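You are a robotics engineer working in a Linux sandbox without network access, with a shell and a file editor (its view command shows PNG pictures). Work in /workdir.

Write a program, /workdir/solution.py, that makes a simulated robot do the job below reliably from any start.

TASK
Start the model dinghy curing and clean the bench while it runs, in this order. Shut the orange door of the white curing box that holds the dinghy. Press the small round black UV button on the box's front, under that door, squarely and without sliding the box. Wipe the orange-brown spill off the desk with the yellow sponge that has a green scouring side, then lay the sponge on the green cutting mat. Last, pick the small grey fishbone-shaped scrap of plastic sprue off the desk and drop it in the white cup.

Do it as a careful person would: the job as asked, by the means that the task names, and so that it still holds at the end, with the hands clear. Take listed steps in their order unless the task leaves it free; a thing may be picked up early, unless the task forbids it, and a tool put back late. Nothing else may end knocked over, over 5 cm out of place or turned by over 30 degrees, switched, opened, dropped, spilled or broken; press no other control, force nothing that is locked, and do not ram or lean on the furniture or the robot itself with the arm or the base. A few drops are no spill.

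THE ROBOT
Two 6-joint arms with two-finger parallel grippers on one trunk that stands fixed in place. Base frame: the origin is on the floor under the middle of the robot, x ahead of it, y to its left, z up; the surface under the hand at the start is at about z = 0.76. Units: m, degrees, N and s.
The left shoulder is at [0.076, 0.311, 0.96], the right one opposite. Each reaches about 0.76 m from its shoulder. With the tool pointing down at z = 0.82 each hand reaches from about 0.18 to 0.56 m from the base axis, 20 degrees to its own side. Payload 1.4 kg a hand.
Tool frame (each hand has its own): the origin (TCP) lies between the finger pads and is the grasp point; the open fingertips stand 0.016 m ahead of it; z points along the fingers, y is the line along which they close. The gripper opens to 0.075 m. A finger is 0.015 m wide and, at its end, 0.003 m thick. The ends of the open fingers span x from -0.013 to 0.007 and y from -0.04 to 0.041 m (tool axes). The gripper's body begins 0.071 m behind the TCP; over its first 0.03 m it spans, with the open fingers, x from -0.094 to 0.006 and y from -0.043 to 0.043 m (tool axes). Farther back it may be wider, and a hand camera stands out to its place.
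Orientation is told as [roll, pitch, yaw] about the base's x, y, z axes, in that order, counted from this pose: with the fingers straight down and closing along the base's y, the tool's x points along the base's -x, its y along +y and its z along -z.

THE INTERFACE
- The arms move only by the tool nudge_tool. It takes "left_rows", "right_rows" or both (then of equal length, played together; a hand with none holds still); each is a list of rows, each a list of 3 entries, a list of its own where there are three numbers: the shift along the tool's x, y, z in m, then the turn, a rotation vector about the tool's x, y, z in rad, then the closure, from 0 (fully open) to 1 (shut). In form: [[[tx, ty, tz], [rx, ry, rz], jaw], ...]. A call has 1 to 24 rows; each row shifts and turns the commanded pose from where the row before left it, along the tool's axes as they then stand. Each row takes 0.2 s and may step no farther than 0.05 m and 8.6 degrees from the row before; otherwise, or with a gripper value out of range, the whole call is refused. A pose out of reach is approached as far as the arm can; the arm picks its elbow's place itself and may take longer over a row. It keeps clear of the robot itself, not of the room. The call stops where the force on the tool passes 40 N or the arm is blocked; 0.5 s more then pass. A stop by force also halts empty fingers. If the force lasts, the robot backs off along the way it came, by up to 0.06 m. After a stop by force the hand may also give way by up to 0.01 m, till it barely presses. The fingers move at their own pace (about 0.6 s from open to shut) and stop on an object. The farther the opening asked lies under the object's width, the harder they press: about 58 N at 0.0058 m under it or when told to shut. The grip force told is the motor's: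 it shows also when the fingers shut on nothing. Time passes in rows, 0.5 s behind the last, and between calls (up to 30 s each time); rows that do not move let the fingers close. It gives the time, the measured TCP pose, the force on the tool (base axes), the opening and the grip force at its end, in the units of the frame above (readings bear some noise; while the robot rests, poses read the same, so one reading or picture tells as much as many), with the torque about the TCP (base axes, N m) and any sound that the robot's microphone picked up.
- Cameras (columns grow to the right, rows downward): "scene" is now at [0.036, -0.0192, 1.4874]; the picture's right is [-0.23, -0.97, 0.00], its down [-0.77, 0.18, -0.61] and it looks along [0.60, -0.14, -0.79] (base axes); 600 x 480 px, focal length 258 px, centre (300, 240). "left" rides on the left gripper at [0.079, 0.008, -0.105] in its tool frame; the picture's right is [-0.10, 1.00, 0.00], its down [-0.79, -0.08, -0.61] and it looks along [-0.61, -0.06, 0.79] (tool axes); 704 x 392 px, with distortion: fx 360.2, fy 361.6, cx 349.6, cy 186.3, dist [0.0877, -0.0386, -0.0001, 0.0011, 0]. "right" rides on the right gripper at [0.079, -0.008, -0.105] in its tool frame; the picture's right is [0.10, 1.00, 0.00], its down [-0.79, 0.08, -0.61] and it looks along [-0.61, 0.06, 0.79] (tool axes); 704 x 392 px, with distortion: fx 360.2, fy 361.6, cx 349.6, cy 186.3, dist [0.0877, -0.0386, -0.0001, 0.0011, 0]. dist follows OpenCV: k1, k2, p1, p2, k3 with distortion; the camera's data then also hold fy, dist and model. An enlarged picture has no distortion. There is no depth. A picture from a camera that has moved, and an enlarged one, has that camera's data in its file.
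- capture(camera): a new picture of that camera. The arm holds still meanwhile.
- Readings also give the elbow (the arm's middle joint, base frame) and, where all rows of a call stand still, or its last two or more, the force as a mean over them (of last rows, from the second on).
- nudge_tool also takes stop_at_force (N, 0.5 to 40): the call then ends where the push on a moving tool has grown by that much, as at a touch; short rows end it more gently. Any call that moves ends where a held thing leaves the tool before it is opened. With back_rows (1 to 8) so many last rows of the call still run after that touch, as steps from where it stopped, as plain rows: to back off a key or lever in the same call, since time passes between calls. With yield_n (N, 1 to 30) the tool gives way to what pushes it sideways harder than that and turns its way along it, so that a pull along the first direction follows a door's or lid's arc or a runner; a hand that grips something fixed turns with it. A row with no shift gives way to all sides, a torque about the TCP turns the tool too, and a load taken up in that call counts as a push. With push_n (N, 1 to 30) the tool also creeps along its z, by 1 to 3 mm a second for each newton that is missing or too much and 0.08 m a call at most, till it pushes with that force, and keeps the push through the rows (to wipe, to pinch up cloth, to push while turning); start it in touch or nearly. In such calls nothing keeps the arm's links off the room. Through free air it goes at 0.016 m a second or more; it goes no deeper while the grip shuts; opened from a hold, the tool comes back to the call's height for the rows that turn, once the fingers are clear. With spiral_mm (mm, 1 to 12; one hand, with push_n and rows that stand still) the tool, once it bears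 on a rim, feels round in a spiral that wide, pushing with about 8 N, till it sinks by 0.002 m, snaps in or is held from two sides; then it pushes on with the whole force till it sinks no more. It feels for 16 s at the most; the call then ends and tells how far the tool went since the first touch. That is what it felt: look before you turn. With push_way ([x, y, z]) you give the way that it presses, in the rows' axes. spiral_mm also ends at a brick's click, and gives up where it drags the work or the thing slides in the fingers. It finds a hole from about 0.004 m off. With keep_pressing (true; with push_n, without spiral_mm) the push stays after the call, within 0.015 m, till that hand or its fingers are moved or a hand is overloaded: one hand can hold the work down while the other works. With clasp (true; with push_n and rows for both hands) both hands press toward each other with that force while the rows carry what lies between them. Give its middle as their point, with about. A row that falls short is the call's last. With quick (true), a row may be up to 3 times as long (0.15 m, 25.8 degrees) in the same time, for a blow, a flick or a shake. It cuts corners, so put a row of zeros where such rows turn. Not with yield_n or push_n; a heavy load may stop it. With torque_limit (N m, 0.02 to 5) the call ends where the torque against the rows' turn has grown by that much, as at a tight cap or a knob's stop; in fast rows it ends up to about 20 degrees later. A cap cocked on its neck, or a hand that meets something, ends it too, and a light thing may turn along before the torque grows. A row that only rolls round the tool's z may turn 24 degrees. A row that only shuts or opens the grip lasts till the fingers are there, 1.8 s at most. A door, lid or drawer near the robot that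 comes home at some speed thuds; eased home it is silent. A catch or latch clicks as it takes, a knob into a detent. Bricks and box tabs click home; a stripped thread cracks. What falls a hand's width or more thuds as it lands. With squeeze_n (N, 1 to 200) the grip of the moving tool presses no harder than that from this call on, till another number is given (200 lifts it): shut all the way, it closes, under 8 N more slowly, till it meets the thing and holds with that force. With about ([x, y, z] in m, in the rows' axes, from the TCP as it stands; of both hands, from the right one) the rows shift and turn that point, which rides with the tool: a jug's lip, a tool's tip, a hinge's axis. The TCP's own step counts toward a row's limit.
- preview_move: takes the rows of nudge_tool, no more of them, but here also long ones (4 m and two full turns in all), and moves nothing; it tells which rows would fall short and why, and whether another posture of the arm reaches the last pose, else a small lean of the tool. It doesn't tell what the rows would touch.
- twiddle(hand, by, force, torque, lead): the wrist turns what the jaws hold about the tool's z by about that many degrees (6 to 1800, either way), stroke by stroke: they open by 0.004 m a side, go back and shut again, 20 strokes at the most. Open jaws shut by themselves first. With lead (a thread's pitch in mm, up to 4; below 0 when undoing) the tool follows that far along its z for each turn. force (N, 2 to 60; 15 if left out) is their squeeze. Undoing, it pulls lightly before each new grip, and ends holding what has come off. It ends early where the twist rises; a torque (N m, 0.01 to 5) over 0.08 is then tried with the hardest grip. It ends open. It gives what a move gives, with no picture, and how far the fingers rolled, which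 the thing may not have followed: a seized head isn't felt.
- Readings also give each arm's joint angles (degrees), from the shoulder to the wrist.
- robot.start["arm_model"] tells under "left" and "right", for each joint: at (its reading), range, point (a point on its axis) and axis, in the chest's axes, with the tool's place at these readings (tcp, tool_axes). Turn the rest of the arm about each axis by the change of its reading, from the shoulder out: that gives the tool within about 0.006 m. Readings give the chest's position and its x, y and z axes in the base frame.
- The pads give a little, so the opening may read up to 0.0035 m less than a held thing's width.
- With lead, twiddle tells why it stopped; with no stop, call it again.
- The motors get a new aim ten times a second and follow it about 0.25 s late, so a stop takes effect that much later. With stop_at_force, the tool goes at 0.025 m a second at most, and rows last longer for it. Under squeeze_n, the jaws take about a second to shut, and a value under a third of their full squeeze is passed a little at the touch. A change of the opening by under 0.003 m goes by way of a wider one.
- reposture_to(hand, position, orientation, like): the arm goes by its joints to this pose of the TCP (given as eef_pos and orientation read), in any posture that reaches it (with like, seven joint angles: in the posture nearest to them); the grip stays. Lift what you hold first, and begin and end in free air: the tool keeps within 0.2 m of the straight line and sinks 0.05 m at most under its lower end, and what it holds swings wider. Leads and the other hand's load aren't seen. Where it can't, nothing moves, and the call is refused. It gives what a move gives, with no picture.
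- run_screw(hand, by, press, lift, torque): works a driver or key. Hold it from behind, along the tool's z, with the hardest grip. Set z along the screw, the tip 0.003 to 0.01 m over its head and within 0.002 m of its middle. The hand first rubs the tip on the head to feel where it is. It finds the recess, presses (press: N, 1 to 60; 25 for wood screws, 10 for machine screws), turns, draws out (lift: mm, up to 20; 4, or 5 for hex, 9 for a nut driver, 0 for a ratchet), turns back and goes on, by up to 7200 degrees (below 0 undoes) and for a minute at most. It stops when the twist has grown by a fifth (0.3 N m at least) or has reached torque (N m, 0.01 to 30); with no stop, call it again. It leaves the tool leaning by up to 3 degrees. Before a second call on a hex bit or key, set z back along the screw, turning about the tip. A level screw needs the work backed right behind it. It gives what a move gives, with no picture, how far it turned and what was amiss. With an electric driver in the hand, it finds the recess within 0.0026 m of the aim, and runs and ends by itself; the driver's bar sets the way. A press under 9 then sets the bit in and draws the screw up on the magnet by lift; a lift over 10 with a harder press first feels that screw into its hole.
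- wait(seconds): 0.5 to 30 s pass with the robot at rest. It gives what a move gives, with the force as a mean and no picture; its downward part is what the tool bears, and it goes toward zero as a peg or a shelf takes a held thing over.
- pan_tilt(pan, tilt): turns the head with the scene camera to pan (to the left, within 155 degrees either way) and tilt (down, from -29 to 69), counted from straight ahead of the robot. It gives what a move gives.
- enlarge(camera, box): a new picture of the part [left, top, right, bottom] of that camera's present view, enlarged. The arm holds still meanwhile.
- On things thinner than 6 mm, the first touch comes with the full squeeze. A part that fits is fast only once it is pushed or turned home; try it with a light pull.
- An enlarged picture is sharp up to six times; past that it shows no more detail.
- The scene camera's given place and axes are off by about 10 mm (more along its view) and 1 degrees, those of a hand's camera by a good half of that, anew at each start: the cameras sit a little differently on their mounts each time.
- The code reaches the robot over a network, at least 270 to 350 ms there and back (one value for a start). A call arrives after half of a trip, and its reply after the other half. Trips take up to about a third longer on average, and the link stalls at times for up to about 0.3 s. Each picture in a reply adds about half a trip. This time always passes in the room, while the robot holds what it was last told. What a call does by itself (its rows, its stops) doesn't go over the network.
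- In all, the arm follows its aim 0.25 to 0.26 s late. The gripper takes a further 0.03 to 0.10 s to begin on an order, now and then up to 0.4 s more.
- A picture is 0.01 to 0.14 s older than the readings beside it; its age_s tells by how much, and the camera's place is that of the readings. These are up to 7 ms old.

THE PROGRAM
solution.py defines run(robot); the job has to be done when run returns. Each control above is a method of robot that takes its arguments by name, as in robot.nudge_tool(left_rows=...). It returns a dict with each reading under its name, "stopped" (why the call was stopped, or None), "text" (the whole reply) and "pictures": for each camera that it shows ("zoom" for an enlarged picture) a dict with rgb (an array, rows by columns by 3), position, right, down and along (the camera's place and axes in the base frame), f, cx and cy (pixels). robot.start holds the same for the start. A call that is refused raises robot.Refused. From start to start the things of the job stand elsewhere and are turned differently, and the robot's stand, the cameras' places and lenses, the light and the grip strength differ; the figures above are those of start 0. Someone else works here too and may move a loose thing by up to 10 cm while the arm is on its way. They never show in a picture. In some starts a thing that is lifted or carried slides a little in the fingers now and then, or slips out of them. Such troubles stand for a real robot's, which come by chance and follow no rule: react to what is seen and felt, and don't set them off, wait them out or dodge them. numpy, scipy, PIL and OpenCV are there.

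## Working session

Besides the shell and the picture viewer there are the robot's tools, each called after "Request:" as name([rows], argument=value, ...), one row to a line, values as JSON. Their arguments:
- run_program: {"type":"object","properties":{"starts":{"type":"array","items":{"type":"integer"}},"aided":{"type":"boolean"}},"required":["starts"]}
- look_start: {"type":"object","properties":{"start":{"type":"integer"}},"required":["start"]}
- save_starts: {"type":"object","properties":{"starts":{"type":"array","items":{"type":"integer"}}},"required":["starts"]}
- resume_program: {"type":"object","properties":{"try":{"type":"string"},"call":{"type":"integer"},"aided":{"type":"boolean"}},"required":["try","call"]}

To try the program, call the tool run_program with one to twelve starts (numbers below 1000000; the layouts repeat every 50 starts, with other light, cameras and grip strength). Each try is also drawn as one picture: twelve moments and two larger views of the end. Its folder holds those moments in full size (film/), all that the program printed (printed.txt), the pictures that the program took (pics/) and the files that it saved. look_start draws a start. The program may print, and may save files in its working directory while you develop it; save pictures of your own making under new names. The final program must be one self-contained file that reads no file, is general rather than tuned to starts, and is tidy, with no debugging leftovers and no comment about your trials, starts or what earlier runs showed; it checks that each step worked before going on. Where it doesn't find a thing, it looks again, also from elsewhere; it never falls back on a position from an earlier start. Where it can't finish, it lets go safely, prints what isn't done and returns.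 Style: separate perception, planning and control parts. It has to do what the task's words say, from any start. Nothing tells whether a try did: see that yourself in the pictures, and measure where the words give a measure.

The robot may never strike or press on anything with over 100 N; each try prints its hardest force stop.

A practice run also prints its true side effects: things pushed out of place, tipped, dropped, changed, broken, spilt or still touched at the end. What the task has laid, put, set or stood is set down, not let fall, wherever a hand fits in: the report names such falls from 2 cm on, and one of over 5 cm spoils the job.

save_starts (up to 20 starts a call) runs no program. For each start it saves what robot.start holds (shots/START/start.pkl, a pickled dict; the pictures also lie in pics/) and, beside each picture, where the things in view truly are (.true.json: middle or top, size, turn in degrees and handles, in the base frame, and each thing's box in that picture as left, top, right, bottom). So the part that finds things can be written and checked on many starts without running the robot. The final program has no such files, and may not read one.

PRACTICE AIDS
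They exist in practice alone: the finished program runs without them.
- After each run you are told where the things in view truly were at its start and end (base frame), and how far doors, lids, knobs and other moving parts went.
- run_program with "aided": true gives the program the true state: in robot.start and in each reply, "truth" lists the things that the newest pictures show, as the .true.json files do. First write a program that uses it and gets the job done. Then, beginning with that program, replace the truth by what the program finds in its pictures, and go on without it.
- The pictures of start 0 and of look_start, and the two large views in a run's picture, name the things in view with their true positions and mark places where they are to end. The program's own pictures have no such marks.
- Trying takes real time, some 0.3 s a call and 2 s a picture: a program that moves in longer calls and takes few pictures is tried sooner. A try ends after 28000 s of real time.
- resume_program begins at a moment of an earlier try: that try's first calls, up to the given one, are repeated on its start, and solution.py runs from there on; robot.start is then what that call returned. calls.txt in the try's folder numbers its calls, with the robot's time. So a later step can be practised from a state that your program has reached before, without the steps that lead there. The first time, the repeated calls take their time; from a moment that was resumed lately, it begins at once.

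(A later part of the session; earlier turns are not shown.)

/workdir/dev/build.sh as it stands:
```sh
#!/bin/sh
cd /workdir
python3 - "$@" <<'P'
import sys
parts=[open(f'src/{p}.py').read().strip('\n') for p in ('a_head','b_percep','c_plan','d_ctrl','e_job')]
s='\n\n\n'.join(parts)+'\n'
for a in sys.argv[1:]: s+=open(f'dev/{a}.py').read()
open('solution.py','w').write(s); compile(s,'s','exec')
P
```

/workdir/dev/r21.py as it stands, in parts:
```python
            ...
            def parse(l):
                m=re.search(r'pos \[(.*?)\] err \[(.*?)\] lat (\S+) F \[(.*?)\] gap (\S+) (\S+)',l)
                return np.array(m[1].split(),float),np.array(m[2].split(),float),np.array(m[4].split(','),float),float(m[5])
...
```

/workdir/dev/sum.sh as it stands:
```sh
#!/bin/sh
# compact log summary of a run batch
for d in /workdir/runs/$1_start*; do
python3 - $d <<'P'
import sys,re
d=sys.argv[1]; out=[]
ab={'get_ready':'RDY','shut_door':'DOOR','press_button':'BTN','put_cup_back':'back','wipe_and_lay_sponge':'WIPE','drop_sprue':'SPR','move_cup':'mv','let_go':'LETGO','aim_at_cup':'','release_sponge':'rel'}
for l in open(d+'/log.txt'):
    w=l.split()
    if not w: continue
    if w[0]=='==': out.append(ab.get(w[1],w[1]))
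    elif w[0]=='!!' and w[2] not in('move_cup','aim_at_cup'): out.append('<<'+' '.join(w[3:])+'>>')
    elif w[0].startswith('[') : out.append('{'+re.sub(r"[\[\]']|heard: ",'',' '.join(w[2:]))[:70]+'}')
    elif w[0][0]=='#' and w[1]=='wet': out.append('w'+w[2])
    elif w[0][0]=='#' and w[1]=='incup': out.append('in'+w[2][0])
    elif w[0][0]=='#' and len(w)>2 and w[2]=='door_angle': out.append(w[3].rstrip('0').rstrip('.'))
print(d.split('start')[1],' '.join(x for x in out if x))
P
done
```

Request:
run_program(starts=[361,362,363,365,368,369,373,377,379,381,382,450])

```text
start 361: the program ran to its end; ended at 338 s after 194 calls; force stops 0; side effects: none; picture: runs/051_start361/film.png
truly, at the start (base frame, m): curing box door middle [0.566, 0.154, 0.881], turned to 50.0 degrees (shut 0.0, open 110.0); curing box start button middle [0.648, 0.055, 0.787], slid to -0.0 (shut 0.0, open 0.002); sponge middle [0.424, -0.046, 0.776]; work mat top [0.45, -0.28, 0.763], turned -90.0 degrees; scrap sprue middle [0.369, 0.212, 0.762], turned -120.0 degrees; mixing cup middle [0.555, -0.082, 0.79], turned 34.0 degrees; work mat middle [0.45, -0.28, 0.761], turned -90.0 degrees
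truly, at the end (base frame, m): curing box door middle [0.646, 0.116, 0.881], turned to 0.0 degrees (shut 0.0, open 110.0); curing box start button middle [0.648, 0.055, 0.787], slid to -0.0 (shut 0.0, open 0.002); sponge middle [0.452, -0.279, 0.779]; work mat top [0.45, -0.28, 0.763], turned -90.0 degrees; scrap sprue middle [0.56, -0.086, 0.788], turned -146.0 degrees; mixing cup middle [0.558, -0.087, 0.79], turned 35.0 degrees; work mat middle [0.45, -0.28, 0.761], turned -90.0 degrees
truly, parts that move: curing box door turns from 0 (shut) to 110 (open) degrees: 50 at the start, -0 to 50 on the way, 0 at the end; curing box start button slides from 0 (shut) to 2 (open) mm: -0 at the start, -0 to 1.5 on the way, -0 at the end; parts scale tare button slides from 0 (shut) to 2 (open) mm: -0 at the start, -0 to -0 on the way, -0 at the end; charger start button slides from 0 (shut) to 2 (open) mm: -0 at the start, -0 to -0 on the way, -0 at the end
Trouble: the sprue is not where it was
All done.

start 362: the program ran to its end; ended at 240 s after 137 calls; force stops 0; side effects: none; picture: runs/051_start362/film.png
truly, at the start (base frame, m): curing box door middle [0.516, 0.204, 0.881], turned to 50.0 degrees (shut 0.0, open 110.0); sponge middle [0.316, -0.017, 0.776]; work mat top [0.4, -0.23, 0.763], turned -90.0 degrees; scrap sprue middle [0.425, 0.202, 0.762], turned -11.0 degrees; mixing cup middle [0.577, -0.092, 0.79], turned -87.0 degrees; work mat middle [0.4, -0.23, 0.761], turned -90.0 degrees
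truly, at the end (base frame, m): curing box door middle [0.596, 0.166, 0.881], turned to 0.0 degrees (shut 0.0, open 110.0); sponge middle [0.359, -0.154, 0.779]; work mat top [0.4, -0.23, 0.763], turned -90.0 degrees; scrap sprue middle [0.579, -0.094, 0.788], turned -46.0 degrees; mixing cup middle [0.577, -0.092, 0.79], turned -86.0 degrees; spare rudder middle [0.35, -0.83, 0.762], turned -90.0 degrees; work mat middle [0.4, -0.23, 0.761], turned -90.0 degrees
truly, parts that move: curing box door turns from 0 (shut) to 110 (open) degrees: 50 at the start, -0 to 50 on the way, 0 at the end; curing box start button slides from 0 (shut) to 2 (open) mm: -0 at the start, -0 to 1.5 on the way, -0 at the end; parts scale tare button slides from 0 (shut) to 2 (open) mm: -0 at the start, -0 to -0 on the way, -0 at the end; charger start button slides from 0 (shut) to 2 (open) mm: -0 at the start, -0 to -0 on the way, -0 at the end
All done.

start 363: the program ran to its end; ended at 334 s after 188 calls; force stops 0; side effects: none; picture: runs/051_start363/film.png
truly, at the start (base frame, m): curing box door middle [0.566, 0.254, 0.881], turned to 50.0 degrees (shut 0.0, open 110.0); sponge middle [0.367, 0.036, 0.776]; work mat top [0.45, -0.18, 0.763], turned -90.0 degrees; scrap sprue middle [0.492, 0.293, 0.762], turned -112.0 degrees; mixing cup middle [0.47, 0.015, 0.79], turned -49.0 degrees; work mat middle [0.45, -0.18, 0.761], turned -90.0 degrees
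truly, at the end (base frame, m): curing box door middle [0.646, 0.216, 0.881], turned to 0.0 degrees (shut 0.0, open 110.0); curing box start button middle [0.648, 0.155, 0.787], slid to -0.0 (shut 0.0, open 0.002); sponge middle [0.417, -0.103, 0.779]; work mat top [0.45, -0.18, 0.763], turned -90.0 degrees; scrap sprue middle [0.479, 0.018, 0.788], turned 179.0 degrees; mixing cup middle [0.477, 0.016, 0.79], turned -48.0 degrees; spare rudder middle [0.4, -0.78, 0.762], turned -90.0 degrees
truly, parts that move: curing box door turns from 0 (shut) to 110 (open) degrees: 50 at the start, -0 to 50 on the way, 0 at the end; curing box start button slides from 0 (shut) to 2 (open) mm: -0 at the start, -0 to 1.4 on the way, -0 at the end; parts scale tare button slides from 0 (shut) to 2 (open) mm: -0 at the start, -0 to -0 on the way, -0 at the end; charger start button slides from 0 (shut) to 2 (open) mm: -0 at the start, -0 to -0 on the way, -0 at the end
Trouble: the sprue is not where it was
All done.

start 365: the program ran to its end; ended at 370 s after 192 calls; force stops 0; side effects: none; picture: runs/051_start365/film.png
truly, at the start (base frame, m): curing box door middle [0.566, 0.254, 0.881], turned to 50.0 degrees (shut 0.0, open 110.0); sponge middle [0.321, 0.019, 0.776]; scrap sprue middle [0.524, 0.278, 0.762], turned 6.0 degrees; mixing cup middle [0.48, 0.091, 0.79], turned -3.0 degrees; work mat middle [0.45, -0.18, 0.761], turned -90.0 degrees
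truly, at the end (base frame, m): curing box door middle [0.646, 0.216, 0.881], turned to 0.0 degrees (shut 0.0, open 110.0); curing box start button middle [0.648, 0.155, 0.787], slid to -0.0 (shut 0.0, open 0.002); sponge middle [0.418, -0.101, 0.779]; work mat top [0.45, -0.18, 0.763], turned -90.0 degrees; scrap sprue middle [0.48, 0.085, 0.788], turned -66.0 degrees; mixing cup middle [0.479, 0.087, 0.79], turned -2.0 degrees; spare rudder middle [0.4, -0.78, 0.762], turned -90.0 degrees
truly, parts that move: curing box door turns from 0 (shut) to 110 (open) degrees: 50 at the start, -0 to 50 on the way, 0 at the end; curing box start button slides from 0 (shut) to 2 (open) mm: -0 at the start, -0 to 1.5 on the way, -0 at the end; parts scale tare button slides from 0 (shut) to 2 (open) mm: -0 at the start, -0 to -0 on the way, -0 at the end; charger start button slides from 0 (shut) to 2 (open) mm: -0 at the start, -0 to -0 on the way, -0 at the end
Trouble: the cup is not where it was
All done.

start 368: the program ran to its end; ended at 332 s after 177 calls; force stops 0; side effects: none; picture: runs/051_start368/film.png
truly, at the start (base frame, m): curing box door middle [0.566, 0.254, 0.881], turned to 50.0 degrees (shut 0.0, open 110.0); curing box start button middle [0.648, 0.155, 0.787], slid to -0.0 (shut 0.0, open 0.002); sponge middle [0.402, 0.044, 0.776]; scrap sprue middle [0.353, 0.308, 0.762], turned 2.0 degrees; mixing cup middle [0.569, 0.1, 0.79], turned -65.0 degrees; work mat middle [0.45, -0.18, 0.761], turned -90.0 degrees
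truly, at the end (base frame, m): curing box door middle [0.646, 0.216, 0.881], turned to 0.0 degrees (shut 0.0, open 110.0); curing box start button middle [0.648, 0.155, 0.787], slid to -0.0 (shut 0.0, open 0.002); sponge middle [0.412, -0.1, 0.779]; work mat top [0.45, -0.18, 0.763], turned -90.0 degrees; scrap sprue middle [0.575, 0.095, 0.788], turned -61.0 degrees; mixing cup middle [0.573, 0.097, 0.79], turned -68.0 degrees; spare rudder middle [0.4, -0.78, 0.762], turned -90.0 degrees
truly, parts that move: curing box door turns from 0 (shut) to 110 (open) degrees: 50 at the start, -0 to 50 on the way, 0 at the end; curing box start button slides from 0 (shut) to 2 (open) mm: -0 at the start, -0 to 1.5 on the way, -0 at the end; parts scale tare button slides from 0 (shut) to 2 (open) mm: -0 at the start, -0 to -0 on the way, -0 at the end; charger start button slides from 0 (shut) to 2 (open) mm: -0 at the start, -0 to -0 on the way, -0 at the end
All done.

start 369: the program ran to its end; ended at 352 s after 189 calls; force stops 0; side effects: none; picture: runs/051_start369/film.png
truly, at the start (base frame, m): curing box door middle [0.566, 0.204, 0.881], turned to 50.0 degrees (shut 0.0, open 110.0); curing box start button middle [0.648, 0.105, 0.787], slid to -0.0 (shut 0.0, open 0.002); sponge middle [0.415, -0.03, 0.776]; work mat top [0.45, -0.23, 0.763], turned -90.0 degrees; scrap sprue middle [0.506, 0.217, 0.762], turned -153.0 degrees; mixing cup middle [0.462, 0.096, 0.79], turned 18.0 degrees; work mat middle [0.45, -0.23, 0.761], turned -90.0 degrees
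truly, at the end (base frame, m): curing box door middle [0.646, 0.166, 0.881], turned to 0.0 degrees (shut 0.0, open 110.0); curing box start button middle [0.648, 0.105, 0.787], slid to -0.0 (shut 0.0, open 0.002); sponge middle [0.411, -0.154, 0.779]; work mat top [0.45, -0.23, 0.763], turned -90.0 degrees; scrap sprue middle [0.461, 0.098, 0.788], turned -19.0 degrees; mixing cup middle [0.463, 0.097, 0.79], turned 19.0 degrees; spare rudder middle [0.4, -0.83, 0.762], turned -90.0 degrees; work mat middle [0.45, -0.23, 0.761], turned -90.0 degrees
truly, parts that move: curing box door turns from 0 (shut) to 110 (open) degrees: 50 at the start, -0 to 50 on the way, 0 at the end; curing box start button slides from 0 (shut) to 2 (open) mm: -0 at the start, -0 to 1.5 on the way, -0 at the end; parts scale tare button slides from 0 (shut) to 2 (open) mm: -0 at the start, -0 to -0 on the way, -0 at the end; charger start button slides from 0 (shut) to 2 (open) mm: -0 at the start, -0 to -0 on the way, -0 at the end
All done.

start 373: the program ran to its end; ended at 249 s after 135 calls; force stops 0; side effects: none; picture: runs/051_start373/film.png
truly, at the start (base frame, m): curing box door middle [0.566, 0.254, 0.881], turned to 50.0 degrees (shut 0.0, open 110.0); curing box start button middle [0.648, 0.155, 0.787], slid to -0.0 (shut 0.0, open 0.002); sponge middle [0.3, 0.039, 0.776]; work mat top [0.45, -0.18, 0.763], turned -90.0 degrees; scrap sprue middle [0.494, 0.297, 0.762], turned 136.0 degrees; mixing cup middle [0.62, 0.024, 0.79], turned -63.0 degrees; work mat middle [0.45, -0.18, 0.761], turned -90.0 degrees
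truly, at the end (base frame, m): curing box door middle [0.646, 0.216, 0.881], turned to 0.0 degrees (shut 0.0, open 110.0); curing box start button middle [0.648, 0.155, 0.787], slid to -0.0 (shut 0.0, open 0.002); sponge middle [0.411, -0.1, 0.779]; work mat top [0.45, -0.18, 0.763], turned -90.0 degrees; scrap sprue middle [0.62, 0.032, 0.793], turned -121.0 degrees; mixing cup middle [0.621, 0.024, 0.79], turned -63.0 degrees; spare rudder middle [0.4, -0.78, 0.762], turned -90.0 degrees
truly, parts that move: curing box door turns from 0 (shut) to 110 (open) degrees: 50 at the start, -0 to 50 on the way, 0 at the end; curing box start button slides from 0 (shut) to 2 (open) mm: -0 at the start, -0 to 1.5 on the way, -0 at the end; parts scale tare button slides from 0 (shut) to 2 (open) mm: -0 at the start, -0 to -0 on the way, -0 at the end; charger start button slides from 0 (shut) to 2 (open) mm: -0 at the start, -0 to -0 on the way, -0 at the end
All done.

start 377: the program ran to its end; ended at 320 s after 179 calls; force stops 0; side effects: none; picture: runs/051_start377/film.png
truly, at the start (base frame, m): curing box door middle [0.566, 0.154, 0.881], turned to 50.0 degrees (shut 0.0, open 110.0); curing box start button middle [0.648, 0.055, 0.787], slid to -0.0 (shut 0.0, open 0.002); sponge middle [0.286, -0.048, 0.776]; work mat top [0.45, -0.28, 0.763], turned -90.0 degrees; scrap sprue middle [0.471, 0.214, 0.762], turned 150.0 degrees; mixing cup middle [0.463, 0.046, 0.79], turned 50.0 degrees; work mat middle [0.45, -0.28, 0.761], turned -90.0 degrees
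truly, at the end (base frame, m): curing box door middle [0.646, 0.116, 0.881], turned to 0.0 degrees (shut 0.0, open 110.0); curing box start button middle [0.648, 0.055, 0.787], slid to -0.0 (shut 0.0, open 0.002); sponge middle [0.445, -0.282, 0.779]; work mat top [0.45, -0.28, 0.763], turned -90.0 degrees; scrap sprue middle [0.464, 0.042, 0.788], turned 65.0 degrees; mixing cup middle [0.466, 0.043, 0.79], turned 50.0 degrees; work mat middle [0.45, -0.28, 0.761], turned -90.0 degrees
truly, parts that move: curing box door turns from 0 (shut) to 110 (open) degrees: 50 at the start, -0 to 50 on the way, 0 at the end; curing box start button slides from 0 (shut) to 2 (open) mm: -0 at the start, -0 to 1.4 on the way, -0 at the end; parts scale tare button slides from 0 (shut) to 2 (open) mm: -0 at the start, -0 to -0 on the way, -0 at the end; charger start button slides from 0 (shut) to 2 (open) mm: -0 at the start, -0 to -0 on the way, -0 at the end
All done.

start 379: the program ran to its end; ended at 329 s after 180 calls; force stops 0; side effects: none; picture: runs/051_start379/film.png
truly, at the start (base frame, m): curing box door middle [0.566, 0.204, 0.881], turned to 50.0 degrees (shut 0.0, open 110.0); curing box start button middle [0.648, 0.105, 0.787], slid to -0.0 (shut 0.0, open 0.002); sponge middle [0.407, -0.009, 0.776]; work mat top [0.45, -0.23, 0.763], turned -90.0 degrees; scrap sprue middle [0.46, 0.168, 0.762], turned 178.0 degrees; mixing cup middle [0.545, -0.008, 0.79], turned -94.0 degrees; work mat middle [0.45, -0.23, 0.761], turned -90.0 degrees
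truly, at the end (base frame, m): curing box door middle [0.646, 0.166, 0.881], turned to 0.0 degrees (shut 0.0, open 110.0); curing box start button middle [0.648, 0.105, 0.787], slid to -0.0 (shut 0.0, open 0.002); sponge middle [0.405, -0.149, 0.779]; work mat top [0.45, -0.23, 0.763], turned -90.0 degrees; scrap sprue middle [0.557, -0.013, 0.791], turned 156.0 degrees; mixing cup middle [0.55, -0.011, 0.79], turned -94.0 degrees; spare rudder middle [0.4, -0.83, 0.762], turned -90.0 degrees; work mat middle [0.45, -0.23, 0.761], turned -90.0 degrees
truly, parts that move: curing box door turns from 0 (shut) to 110 (open) degrees: 50 at the start, -0 to 50 on the way, 0 at the end; curing box start button slides from 0 (shut) to 2 (open) mm: -0 at the start, -0 to 1.3 on the way, -0 at the end; parts scale tare button slides from 0 (shut) to 2 (open) mm: -0 at the start, -0 to -0 on the way, -0 at the end; charger start button slides from 0 (shut) to 2 (open) mm: -0 at the start, -0 to -0 on the way, -0 at the end
All done.

start 381: the program ran to its end; ended at 371 s after 198 calls; force stops 0; side effects: none; picture: runs/051_start381/film.png
truly, at the start (base frame, m): curing box door middle [0.566, 0.204, 0.881], turned to 50.0 degrees (shut 0.0, open 110.0); sponge middle [0.291, -0.018, 0.776]; scrap sprue middle [0.305, 0.24, 0.762], turned 117.0 degrees; mixing cup middle [0.462, 0.075, 0.79], turned -91.0 degrees; work mat middle [0.45, -0.23, 0.761], turned -90.0 degrees
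truly, at the end (base frame, m): curing box door middle [0.646, 0.166, 0.881], turned to 0.0 degrees (shut 0.0, open 110.0); curing box start button middle [0.648, 0.105, 0.787], slid to -0.0 (shut 0.0, open 0.002); sponge middle [0.416, -0.155, 0.779]; work mat top [0.45, -0.23, 0.763], turned -90.0 degrees; scrap sprue middle [0.518, 0.085, 0.788], turned 137.0 degrees; mixing cup middle [0.516, 0.087, 0.79], turned -92.0 degrees; spare rudder middle [0.4, -0.83, 0.762], turned -90.0 degrees; work mat middle [0.45, -0.23, 0.761], turned -90.0 degrees
truly, parts that move: curing box door turns from 0 (shut) to 110 (open) degrees: 50 at the start, -0 to 50 on the way, 0 at the end; curing box start button slides from 0 (shut) to 2 (open) mm: -0 at the start, -0 to 1.5 on the way, -0 at the end; parts scale tare button slides from 0 (shut) to 2 (open) mm: -0 at the start, -0 to -0 on the way, -0 at the end; charger start button slides from 0 (shut) to 2 (open) mm: -0 at the start, -0 to -0 on the way, -0 at the end
Trouble: the cup is not where it was
All done.

start 382: the program ran to its end; ended at 257 s after 152 calls; force stops 0; side effects: none; picture: runs/051_start382/film.png
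truly, at the start (base frame, m): curing box door middle [0.566, 0.204, 0.881], turned to 50.0 degrees (shut 0.0, open 110.0); curing box start button middle [0.648, 0.105, 0.787], slid to -0.0 (shut 0.0, open 0.002); sponge middle [0.412, 0.02, 0.776]; work mat top [0.45, -0.23, 0.763], turned -90.0 degrees; scrap sprue middle [0.49, 0.231, 0.762], turned 150.0 degrees; mixing cup middle [0.621, -0.072, 0.79], turned 116.0 degrees; work mat middle [0.45, -0.23, 0.761], turned -90.0 degrees
truly, at the end (base frame, m): curing box door middle [0.646, 0.166, 0.881], turned to 0.0 degrees (shut 0.0, open 110.0); sponge middle [0.455, -0.225, 0.779]; work mat top [0.45, -0.23, 0.763], turned -90.0 degrees; scrap sprue middle [0.623, -0.071, 0.788], turned -134.0 degrees; mixing cup middle [0.621, -0.072, 0.79], turned 116.0 degrees; spare rudder middle [0.4, -0.83, 0.762], turned -90.0 degrees
truly, parts that move: curing box door turns from 0 (shut) to 110 (open) degrees: 50 at the start, -0 to 50 on the way, 0 at the end; curing box start button slides from 0 (shut) to 2 (open) mm: -0 at the start, -0 to 1.4 on the way, -0 at the end; parts scale tare button slides from 0 (shut) to 2 (open) mm: -0 at the start, -0 to -0 on the way, -0 at the end; charger start button slides from 0 (shut) to 2 (open) mm: -0 at the start, -0 to -0 on the way, -0 at the end
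Trouble: the sponge does not lie still between the fingers
All done.

start 450: the program ran to its end; ended at 330 s after 184 calls; force stops 0; side effects: none; picture: runs/051_start450/film.png
truly, at the start (base frame, m): curing box door middle [0.616, 0.154, 0.881], turned to 50.0 degrees (shut 0.0, open 110.0); curing box start button middle [0.698, 0.055, 0.787], slid to -0.0 (shut 0.0, open 0.002); sponge middle [0.512, -0.048, 0.776]; work mat top [0.5, -0.28, 0.763], turned -90.0 degrees; scrap sprue middle [0.511, 0.146, 0.762], turned 154.0 degrees; mixing cup middle [0.633, -0.037, 0.79], turned -126.0 degrees; work mat middle [0.5, -0.28, 0.761], turned -90.0 degrees
truly, at the end (base frame, m): curing box door middle [0.696, 0.116, 0.881], turned to 0.0 degrees (shut 0.0, open 110.0); curing box start button middle [0.698, 0.055, 0.787], slid to -0.0 (shut 0.0, open 0.002); sponge middle [0.468, -0.199, 0.779]; work mat top [0.5, -0.28, 0.763], turned -90.0 degrees; scrap sprue middle [0.64, -0.038, 0.788], turned 163.0 degrees; mixing cup middle [0.638, -0.037, 0.79], turned -125.0 degrees; work mat middle [0.5, -0.28, 0.761], turned -90.0 degrees
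truly, parts that move: curing box door turns from 0 (shut) to 110 (open) degrees: 50 at the start, -0 to 50 on the way, 0 at the end; curing box start button slides from 0 (shut) to 2 (open) mm: -0 at the start, -0 to 1.5 on the way, -0 at the end; parts scale tare button slides from 0 (shut) to 2 (open) mm: -0 at the start, -0 to -0 on the way, -0 at the end; charger start button slides from 0 (shut) to 2 (open) mm: -0 at the start, -0 to -0 on the way, -0 at the end
All done.
```

```bash
cd /workdir && dev/sum.sh 051 | cut -c1-300; echo; sed -n '/== wipe_and_lay_sponge/,/== let_go/p' runs/051_start382/log.txt | cut -c1-140 | head -24; cat > dev/r43.py <<'P'
import glob,re,sys,numpy as np
for f in sorted(glob.glob('/workdir/runs/%s*/log.txt'%sys.argv[1])):
    L=open(f).read().splitlines()
    for i,l in enumerate(L):
        if not l.startswith('== aim_at_cup'): continue
        seg=[]
        for m in L[i+1:]:
            if m.startswith(('==','!!')) or ' ope ' in m: break
            if ' pos ' in m: seg.append(m)
        v=[[np.array(list(map(float,x.split()))) for x in re.findall(r'\[([^\]]*)\]',m)[:2]] for m in seg[-5:]]
        side=1 if ' l t' in seg[-1] else -1
        print(f.split('/')[-2],'r %.0f'%np.hypot(v[-1][0][0]-60,v[-1][0][1]-300*side),'z err',[float(x[1][2]) for x in v],'xy',[round(float(np.hypot(*x[1][:2])),1) for x in v])
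P
python3 dev/r43.py 051
```

```text
361 RDY 50.25 w595 DOOR 50.25 mv DOOR 50.25 10 4.25 0.75 0.75 DOOR 0.75 BTN {click} BTN back mv back WIPE w0 rel WIPE w0 SPR <<the sprue is not where it was>> LETGO SPR SPR inT back LETGO
362 RDY 50 w589 DOOR 50 8.5 3.75 0.75 0.75 DOOR 0 BTN {click} BTN back WIPE w0 rel WIPE w0 SPR SPR inT back LETGO
363 RDY 49.75 w590 DOOR 49.75 mv DOOR 49.75 8.5 3.75 1 0.75 DOOR 0.75 BTN {click} BTN back mv back WIPE w0 rel WIPE w0 SPR <<the sprue is not where it was>> LETGO SPR SPR inT back LETGO
365 RDY 50 w547 DOOR 50 mv DOOR 50 12 3.25 0.5 0.5 DOOR 0.5 BTN {click} BTN back mv <<the cup is not where it was>> LETGO back mv back WIPE w6 w0 rel WIPE w0 SPR SPR inT back LETGO
368 RDY 50 w593 DOOR 50 mv DOOR 50 10 2.75 {thud} 0.75 0.75 DOOR 0.75 BTN {click} BTN back mv back WIPE w0 rel WIPE w0 SPR SPR inT back LETGO
369 RDY 50 w539 DOOR 50 mv DOOR 50 9 4 1 0.75 DOOR 0.75 BTN {click} BTN back mv back WIPE w0 rel WIPE w0 SPR SPR inT back LETGO
373 RDY 50.25 w590 DOOR 50.25 11 3.5 0.75 0.75 DOOR 0.75 BTN {click} BTN back WIPE w0 rel WIPE w0 SPR SPR inT back LETGO
377 RDY 50.25 w585 DOOR 50.25 mv DOOR 50.25 10.25 3.5 1 1 DOOR 0.75 BTN {click} BTN back mv back WIPE w2 rel WIPE w2 SPR SPR inT back LETGO
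379 RDY 50 w587 DOOR 50 mv DOOR 50 6 4 {thud} 0.75 0.75 DOOR 0.75 BTN {click} BTN back mv back WIPE w0 rel WIPE w0 SPR SPR inT back LETGO
381 RDY 49.75 w595 DOOR 49.75 mv <<the cup is not where it was>> LETGO DOOR 49.75 mv DOOR 49.75 11.5 3.25 1 1 DOOR 0.75 BTN {click} BTN back mv back WIPE w3 w0 rel WIPE w0 SPR SPR inT back LETGO
382 RDY 50 w587 DOOR 50 7.5 3.75 0.5 0.5 DOOR 1 BTN {click} BTN back WIPE <<the sponge does not lie still between the fingers>> LETGO WIPE w0 rel WIPE w0 SPR SPR inT back LETGO
450 RDY 49.75 w552 DOOR 49.75 mv DOOR 49.75 8.25 3.75 0.75 0.5 DOOR 0.75 BTN {click} BTN back mv back WIPE w0 rel WIPE w0 SPR SPR inT back LETGO

== wipe_and_lay_sponge t101 call 62
 #23 t101 cup [616.9 -82.6 760. ] 0 0.86
 #24 t101 sponge [409.6  14.5 760. ] -93 0.88
 #25 t101 sprue [494.6 224.7 760. ] -31 0.09
   64 ope l t105.4 pos [ 194.   535.5 1009.5] err [-0.9 -0.3 -3.7] lat 0.5 F [0.3, 0.8, -0.5] gap 0.075 0.2
   66 fol l t112.4 pos [411.5  70.4 834.7] err [-0.8  2.6  0.8] lat -1.0 F [-4.0, 1.3, 0.3] gap 0.075 0.1
 #26 t112 cup [617.3 -82.4 760. ] 0 0.91
 #27 t112 sponge* [409.5  33.4 762.2] -94 0.79
   69 fol l t114.8 pos [412.   62.9 820.8] err [0.7 2.9 2.5] lat 0.5 F [-1.7, 0.4, 1.9] gap 0.075 0.0
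 #28 t115 sponge* [409.1  33.1 761.7] -95 0.76
>> straddle
   71 _tr l t116.3 pos [408.4  56.8 815.4] err [-2.3  2.  -2.2] lat -2.5 F [-6.2, 3.7, 0.7] gap 0.075 0.1
   72 _tr l t117.3 pos [410.7  53.  815.3] err [ 0.  -0.   0.1] lat 0.0 F [-3.6, 3.0, 1.0] gap 0.075 0.0
   73 _tr l t118.3 pos [410.5  51.  812.3] err [0.1 0.3 0.4] lat 0.0 F [-3.2, 2.6, 0.3] gap 0.075 0.0
   74 _tr l t119.2 pos [409.6  46.5 808. ] err [-0.6 -1.2  0.2] lat -0.5 F [-2.5, 1.7, 1.0] gap 0.075 0.1
   75 _tr l t120.2 pos [409.7  44.7 803.2] err [-0.3 -0.1 -0.7] lat -0.2 F [-5.7, 3.8, 1.7] gap 0.075 0.1
   76 _tr l t121.2 pos [409.4  42.2 799.8] err [-0.4  0.3 -0. ] lat -0.4 F [-0.3, 0.9, 1.3] gap 0.075 0.1
 #29 t121 sponge* [406.3  28.2 757. ] -94 0.71
!! Trouble wipe_and_lay_sponge the sponge does not lie still between the fingers
== let_go t121 call 77
== wipe_and_lay_sponge t132 call 81
 #30 t132 cup [616.9 -82.4 760. ] 0 0.86
 #31 t132 sponge [409.6  14.5 760. ] -93 0.89
 #32 t132 sprue [494.4 224.9 760. ] -32 0.09
051_start361 r 626 z err [-0.2, 1.0, -1.0, 1.3, -0.7] xy [0.5, 0.8, 0.3, 0.2, 0.8]
051_start362 r 635 z err [2.0, -0.3, 0.2, 0.3, -0.2] xy [0.4, 0.3, 0.5, 0.6, 1.1]
051_start363 r 502 z err [0.5, 0.5, 0.4, -0.3, 0.1] xy [1.5, 0.6, 0.1, 0.4, 0.2]
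051_start365 r 477 z err [-0.1, 0.8, 0.4, -0.5, 0.2] xy [2.2, 0.5, 1.3, 0.2, 0.6]
051_start368 r 547 z err [2.1, 0.9, -0.0, 0.9, -0.7] xy [0.6, 0.5, 0.8, 0.2, 0.9]
051_start369 r 469 z err [0.6, -1.8, 0.1, -0.0, -1.0] xy [0.2, 2.0, 0.3, 0.6, 0.9]
051_start373 r 627 z err [-3.8, 2.1, 1.4, -0.2, -0.2] xy [1.7, 1.4, 1.9, 1.4, 0.6]
051_start377 r 478 z err [1.0, -0.6, -0.5, 0.3, -0.3] xy [0.8, 0.2, 0.8, 0.1, 0.7]
051_start379 r 577 z err [1.8, 1.6, -0.4, 0.1, -0.1] xy [1.2, 0.2, 0.3, 0.4, 0.7]
051_start381 r 511 z err [1.9, 1.2, -0.1, -0.0, 0.1] xy [2.0, 1.2, 0.6, 0.3, 0.5]
051_start382 r 668 z err [2.3, 0.6, 0.6, -0.3, 1.0] xy [0.5, 0.6, 0.1, 0.7, 0.9]
051_start450 r 675 z err [-0.3, 3.7, -0.8, 3.1, -0.9] xy [0.1, 3.1, 1.1, 1.3, 0.8]
```

```bash
cd /workdir && cp -r src src_bak9 && dev/build.sh && python3 - <<'P'
import ast,re,collections
s=open('solution.py').read(); t=ast.parse(s)
uses=collections.Counter()
for n in ast.walk(t):
    if isinstance(n,ast.Name) and isinstance(n.ctx,ast.Load): uses[n.id]+=1
    if isinstance(n,ast.Attribute) and isinstance(n.ctx,ast.Load): uses[n.attr]+=1
defs=set()
for n in ast.walk(t):
    if isinstance(n,(ast.FunctionDef,ast.ClassDef)): defs.add(n.name)
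    if isinstance(n,ast.Name) and isinstance(n.ctx,ast.Store): defs.add(n.id)
    if isinstance(n,ast.Attribute) and isinstance(n.ctx,ast.Store): defs.add(n.attr)
    if isinstance(n,ast.alias): defs.add((n.asname or n.name).split('.')[0])
print('unused:',sorted(d for d in defs if not uses[d]))
for f in ast.walk(t):
    if isinstance(f,ast.FunctionDef):
        loads={n.id for n in ast.walk(f) if isinstance(n,ast.Name) and isinstance(n.ctx,ast.Load)}
        st={n.id for n in ast.walk(f) if isinstance(n,ast.Name) and isinstance(n.ctx,ast.Store)}|{a.arg for a in f.args.args}
        u=st-loads-{'_','self'}
        if u: print(f.name,u)
print('long',[i for i,l in enumerate(s.splitlines(),1) if len(l)>120], 'lines',len(s.splitlines()))
print([l.strip() for l in s.splitlines() if re.search(r'print\(|open\(|truth|pickle|debug|TODO|start \d',l)])
P
diff -r src_bak8 src; md5sum solution.py
```

```text
unused: ['_', '__init__', 'run']
long [] lines 1948
['print("Trouble:", trouble)', 'print("Trouble while letting go:", trouble)', 'print("Not done: " + "; ".join(not_done) if not_done else "All done.")']
diff -r src_bak8/c_plan.py src/c_plan.py
189a190,198
> def plan_return(arm, bench, taken_at, opening, load):
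>     """A pose from which to set a thing down where it was taken, or as near to that as there is room and reach."""
>     shifts = spots((0.0, 0.0), 0.06, 0.015).reshape(-1, 3) * [1, 1, 0]
>     shifts = shifts[bench.is_over_desk(taken_at[:3, 3] + shifts) | ~shifts.any(1)]
>     ways = np.stack([shifted(taken_at, shifts + rise * UP) for rise in (0.045, 0.0)], 1)
>     spare = room(arm, ways, bench.solids(without=("desk",)), opening, load)
>     return ways[np.argmax(np.minimum(spare, 0.008) - 0.02 * np.linalg.norm(shifts, axis=1)), 0]
> 
> 
298a308,319
> def cramp_costs(bench, places):
>     """What speaks against each place: far back, by the box and near the end of reach, a cup is hard to take again."""
>     return 0.12 * np.maximum(places[:, 0] - bench.box[0, 3] + 0.11, 0.0)
> 
> 
> def places_round(home):
>     """Places that pass for the cup's own, and their costs, which rise steeply with the first step away from it."""
>     places = spots(home[:3, 3], 0.03, 0.01).reshape(-1, 3)
>     misses = np.linalg.norm(places - home[:3, 3], axis=1)
>     return places[misses < 0.035], 0.14 * np.sqrt(misses[misses < 0.035])
> 
> 
310c331
<     return np.array(found)
---
>     return np.reshape(found, (-1, 3))
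341d361
<         chosen = np.argsort(drawback - picking)[:30]
343,344c363,367
<             cost = drawback[chosen] + costs[index] + 5e-5 * abs(turn - turns[0])
<             if (picking[chosen] - cost).max() <= best_merit:
---
>             cost, shift = drawback + costs[index] + 5e-5 * abs(turn - turns[0]), places[index] - start
>             hopeful = (picking > 0.002) & (picking - cost > best_merit)
>             if hopeful.any():
>                 hopeful &= arm.slack(arm.joints(carried(grasps, start, shift, turn))) > 1.0
>             if not hopeful.any():
346,347c369
<             stages = [carried(grasps[chosen], start, part * (places[index] - start), part * turn)
<                       for part in (0.25, 0.5, 0.75, 1.0)]
---
>             stages = [carried(grasps[hopeful], start, part * shift, part * turn) for part in (0.25, 0.5, 0.75, 1.0)]
349,350c371,372
<             spare = np.minimum(picking[chosen], room(arm, ways, solids, FULL_OPENING))
<             merit = np.where(spare > 0.002, spare - cost, -np.inf)
---
>             spare = np.minimum(picking[hopeful], room(arm, ways, solids, FULL_OPENING))
>             merit = np.where(spare > 0.002, spare - cost[hopeful], -np.inf)
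352c374
<                 best, best_merit = (arm, grasps[chosen[np.argmax(merit)]], places[index], turn), merit.max()
---
>                 best, best_merit = (arm, grasps[hopeful][np.argmax(merit)], places[index], turn), merit.max()
449a472
> SHARED_REACH = 0.3  # So far straight ahead of the robot, both hands reach the desk with ease.
512c535
<     """An arm, a pose with its fingertips on the sprue, and a shift toward the robot that keeps clear of the cup."""
---
>     """An arm, a pose with its fingertips on the sprue, and a shift past the cup toward where both arms reach."""
513a537
>     inward = np.degrees(np.arctan2(-place[1], SHARED_REACH - place[0]))
517,518c541,542
<     for arm, veer in itertools.product(arms, (0.0, -35.0, 35.0)):
<         shift = -0.08 * direction(arm.heading_to(place) + veer)
---
>     for arm, veer in itertools.product(arms, (0.0, -35.0, 35.0, -65.0, 65.0)):
>         shift = 0.08 * direction(inward + veer)
diff -r src_bak8/d_ctrl.py src/d_ctrl.py
74,75c74,75
<     def shortfall(self):
<         return np.linalg.norm(self.pose[:3, 3] - self.goal[:3, 3])
---
>     def error(self):
>         return self.pose[:3, 3] - self.goal[:3, 3]
154c154
<             if self.shortfall > tolerance:
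---
>             if np.linalg.norm(self.error) > tolerance:
157,159c157,159
<     def creep_toward(self, grasp, distances):
<         """Go to these distances behind a grasp, trimming at each, so that the fingers keep to their line."""
<         path = self.arm.joints(np.array([drawn_back(grasp, distance) for distance in distances]))
---
>     def creep(self, poses):
>         """Go through closely spaced poses, trimming at each, so that the fingers keep to their line."""
>         path = self.arm.joints(np.array(poses))
diff -r src_bak8/e_job.py src/e_job.py
29a30,31
>             if hand.taken_at is not None:
>                 raise Trouble("the %s hand has not let go" % hand.name)
186c188
<         hand.creep_toward(grasp, (0.037, 0.034, 0.03, 0.025, 0.02, 0.015))
---
>         hand.creep([drawn_back(grasp, distance) for distance in (0.037, 0.034, 0.03, 0.025, 0.02, 0.015)])
191c193
<         hand.creep_toward(grasp, (0.007, 0.0))
---
>         hand.creep([drawn_back(grasp, 0.007), grasp])
218c220,221
<                     hand.travel(shifted(hand.taken_at, 0.05 * UP), self.bench.solids())
---
>                     above = plan_return(hand.arm, self.bench, hand.taken_at, hand.opening, hand.load)
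>                     hand.travel(above, self.bench.solids())
224c227
<     def move_cup(self, places, turns=(0.0, -30.0, 30.0, -60.0, 60.0), place_costs=0.0):
---
>     def move_cup(self, places, turns, place_costs):
246a250,252
>     def stand_cup_aside(self, places):
>         self.move_cup(places, (0.0, -30.0, 30.0, -60.0, 60.0), cramp_costs(self.bench, places))
> 
248,252c254,259
<         """Move the cup to where it lets the plan succeed. Tells whether there is such a place."""
<         places = cup_places_that_allow(plan, self.arms, self.bench)
<         if len(places):
<             self.move_cup(places)
<         return len(places) > 0
---
>         """Move the cup to where it lets the plan succeed. Tells whether that can be done."""
>         try:
>             self.stand_cup_aside(cup_places_that_allow(plan, self.arms, self.bench))
>         except DeadEnd:
>             return False
>         return True
292c299
<             self.move_cup(places[cup_gap_to_start(arm, bench, places) > 0.025])
---
>             self.stand_cup_aside(places[cup_gap_to_start(arm, bench, places) > 0.025])
379,381c386,387
<         places = spots(self.cup_home[:3, 3], 0.02, 0.01).reshape(-1, 3)
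<         misses = np.linalg.norm(places - self.cup_home[:3, 3], axis=1)
<         self.cup_home = on_desk(*self.move_cup(places, [-self.cup_turn], 1.5 * misses)[:2])
---
>         places, costs = places_round(self.cup_home)
>         self.cup_home = on_desk(*self.move_cup(places, [-self.cup_turn], costs)[:2])
443,444c449,450
<         hand.line(way[2], step=0.005, keep_trim=True)
<         if hand.shortfall > 0.011:
---
>         hand.creep(between(way[1], way[2], 0.008))
>         if hand.error @ UP > 0.011:
dce3a4018426bbc30b321db9b02eefd5  solution.py
```

```bash
cd /workdir; md5sum solution.py; wc -l solution.py; ls; sed -n 1,60p solution.py
```

```text
dce3a4018426bbc30b321db9b02eefd5  solution.py
1948 solution.py
dev
pics
runs
shots
solution.py
src
src_bak1
src_bak2
src_bak3
src_bak4
src_bak5
src_bak6
src_bak7
src_bak8
src_bak9
start0
"""Start the curing box and clean the bench.

The head camera maps the desk, each arm is calibrated on the cutting mat, and
every grasp or press is aimed once more through the camera of its own hand.

Parts: geometry, perception, planning, control, and the job that uses them.
Units are metres, degrees and newtons. Poses are 4 x 4 matrices in the base frame.
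"""
import copy
import itertools
from dataclasses import dataclass, field, replace
from functools import partial

import cv2
import numpy as np
from scipy.optimize import least_squares
from scipy.spatial.transform import Rotation

# =============================================================================
# Geometry
# =============================================================================

UP = np.array([0.0, 0.0, 1.0])
DESK_Z = 0.76
# The front left top corner of the plate that the robot's arms stand on.
STAND_CORNER = (0.155, 0.42, 0.895)

# Sizes of the things. Each has its own frame on the desk, with z up.
MAT_SIZE = np.array([0.22, 0.30, 0.003])
SPONGE_SIZE, SCOURER_THICKNESS = np.array([0.092, 0.062, 0.032]), 0.006
SPRUE_LENGTH, RIB_SPACING = 0.06, 0.021
CUP_RADIUS, CUP_FOOT_RADIUS, CUP_HEIGHT = 0.028, 0.0225, 0.06
# The box's frame is under the middle of its front, with x pointing into it.
BOX_SIZE = np.array([0.18, 0.20, 0.19])
BUTTON, BUTTON_RADIUS, RING_RADIUS = np.array([-0.004, -0.065, 0.027]), 0.0088, 0.00725
DISPLAY, DISPLAY_HALF = np.array([0.0, 0.01, 0.031]), np.array([0.0295, 0.0105])
HINGE = np.array([-0.003, 0.101, 0.0])
DOOR_WIDTH, DOOR_BOTTOM = 0.20, 0.052
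SPILL_GRID = 0.003

# Between the ends of the fingers, in the tool frame: their foremost point, and the middle of their width.
FINGERTIP, PAD_END = np.array([0.004, 0.0, 0.016]), np.array([0.0, 0.0, 0.016])
FULL_OPENING, HAND_CAMERA = 0.075, (0.079, 0.0, -0.105)
TOOL_DOWN = np.diag([-1.0, 1.0, -1.0])


class Trouble(Exception):
    """A try at a step of the job went wrong."""


class DeadEnd(Trouble):
    """Trying the step again would not help."""


def rotation(axes, angles):
    return Rotation.from_euler(axes, angles, degrees=True).as_matrix()


def rigid(turn, place):
    """Poses from rotation matrices and positions (both may be stacked)."""
```

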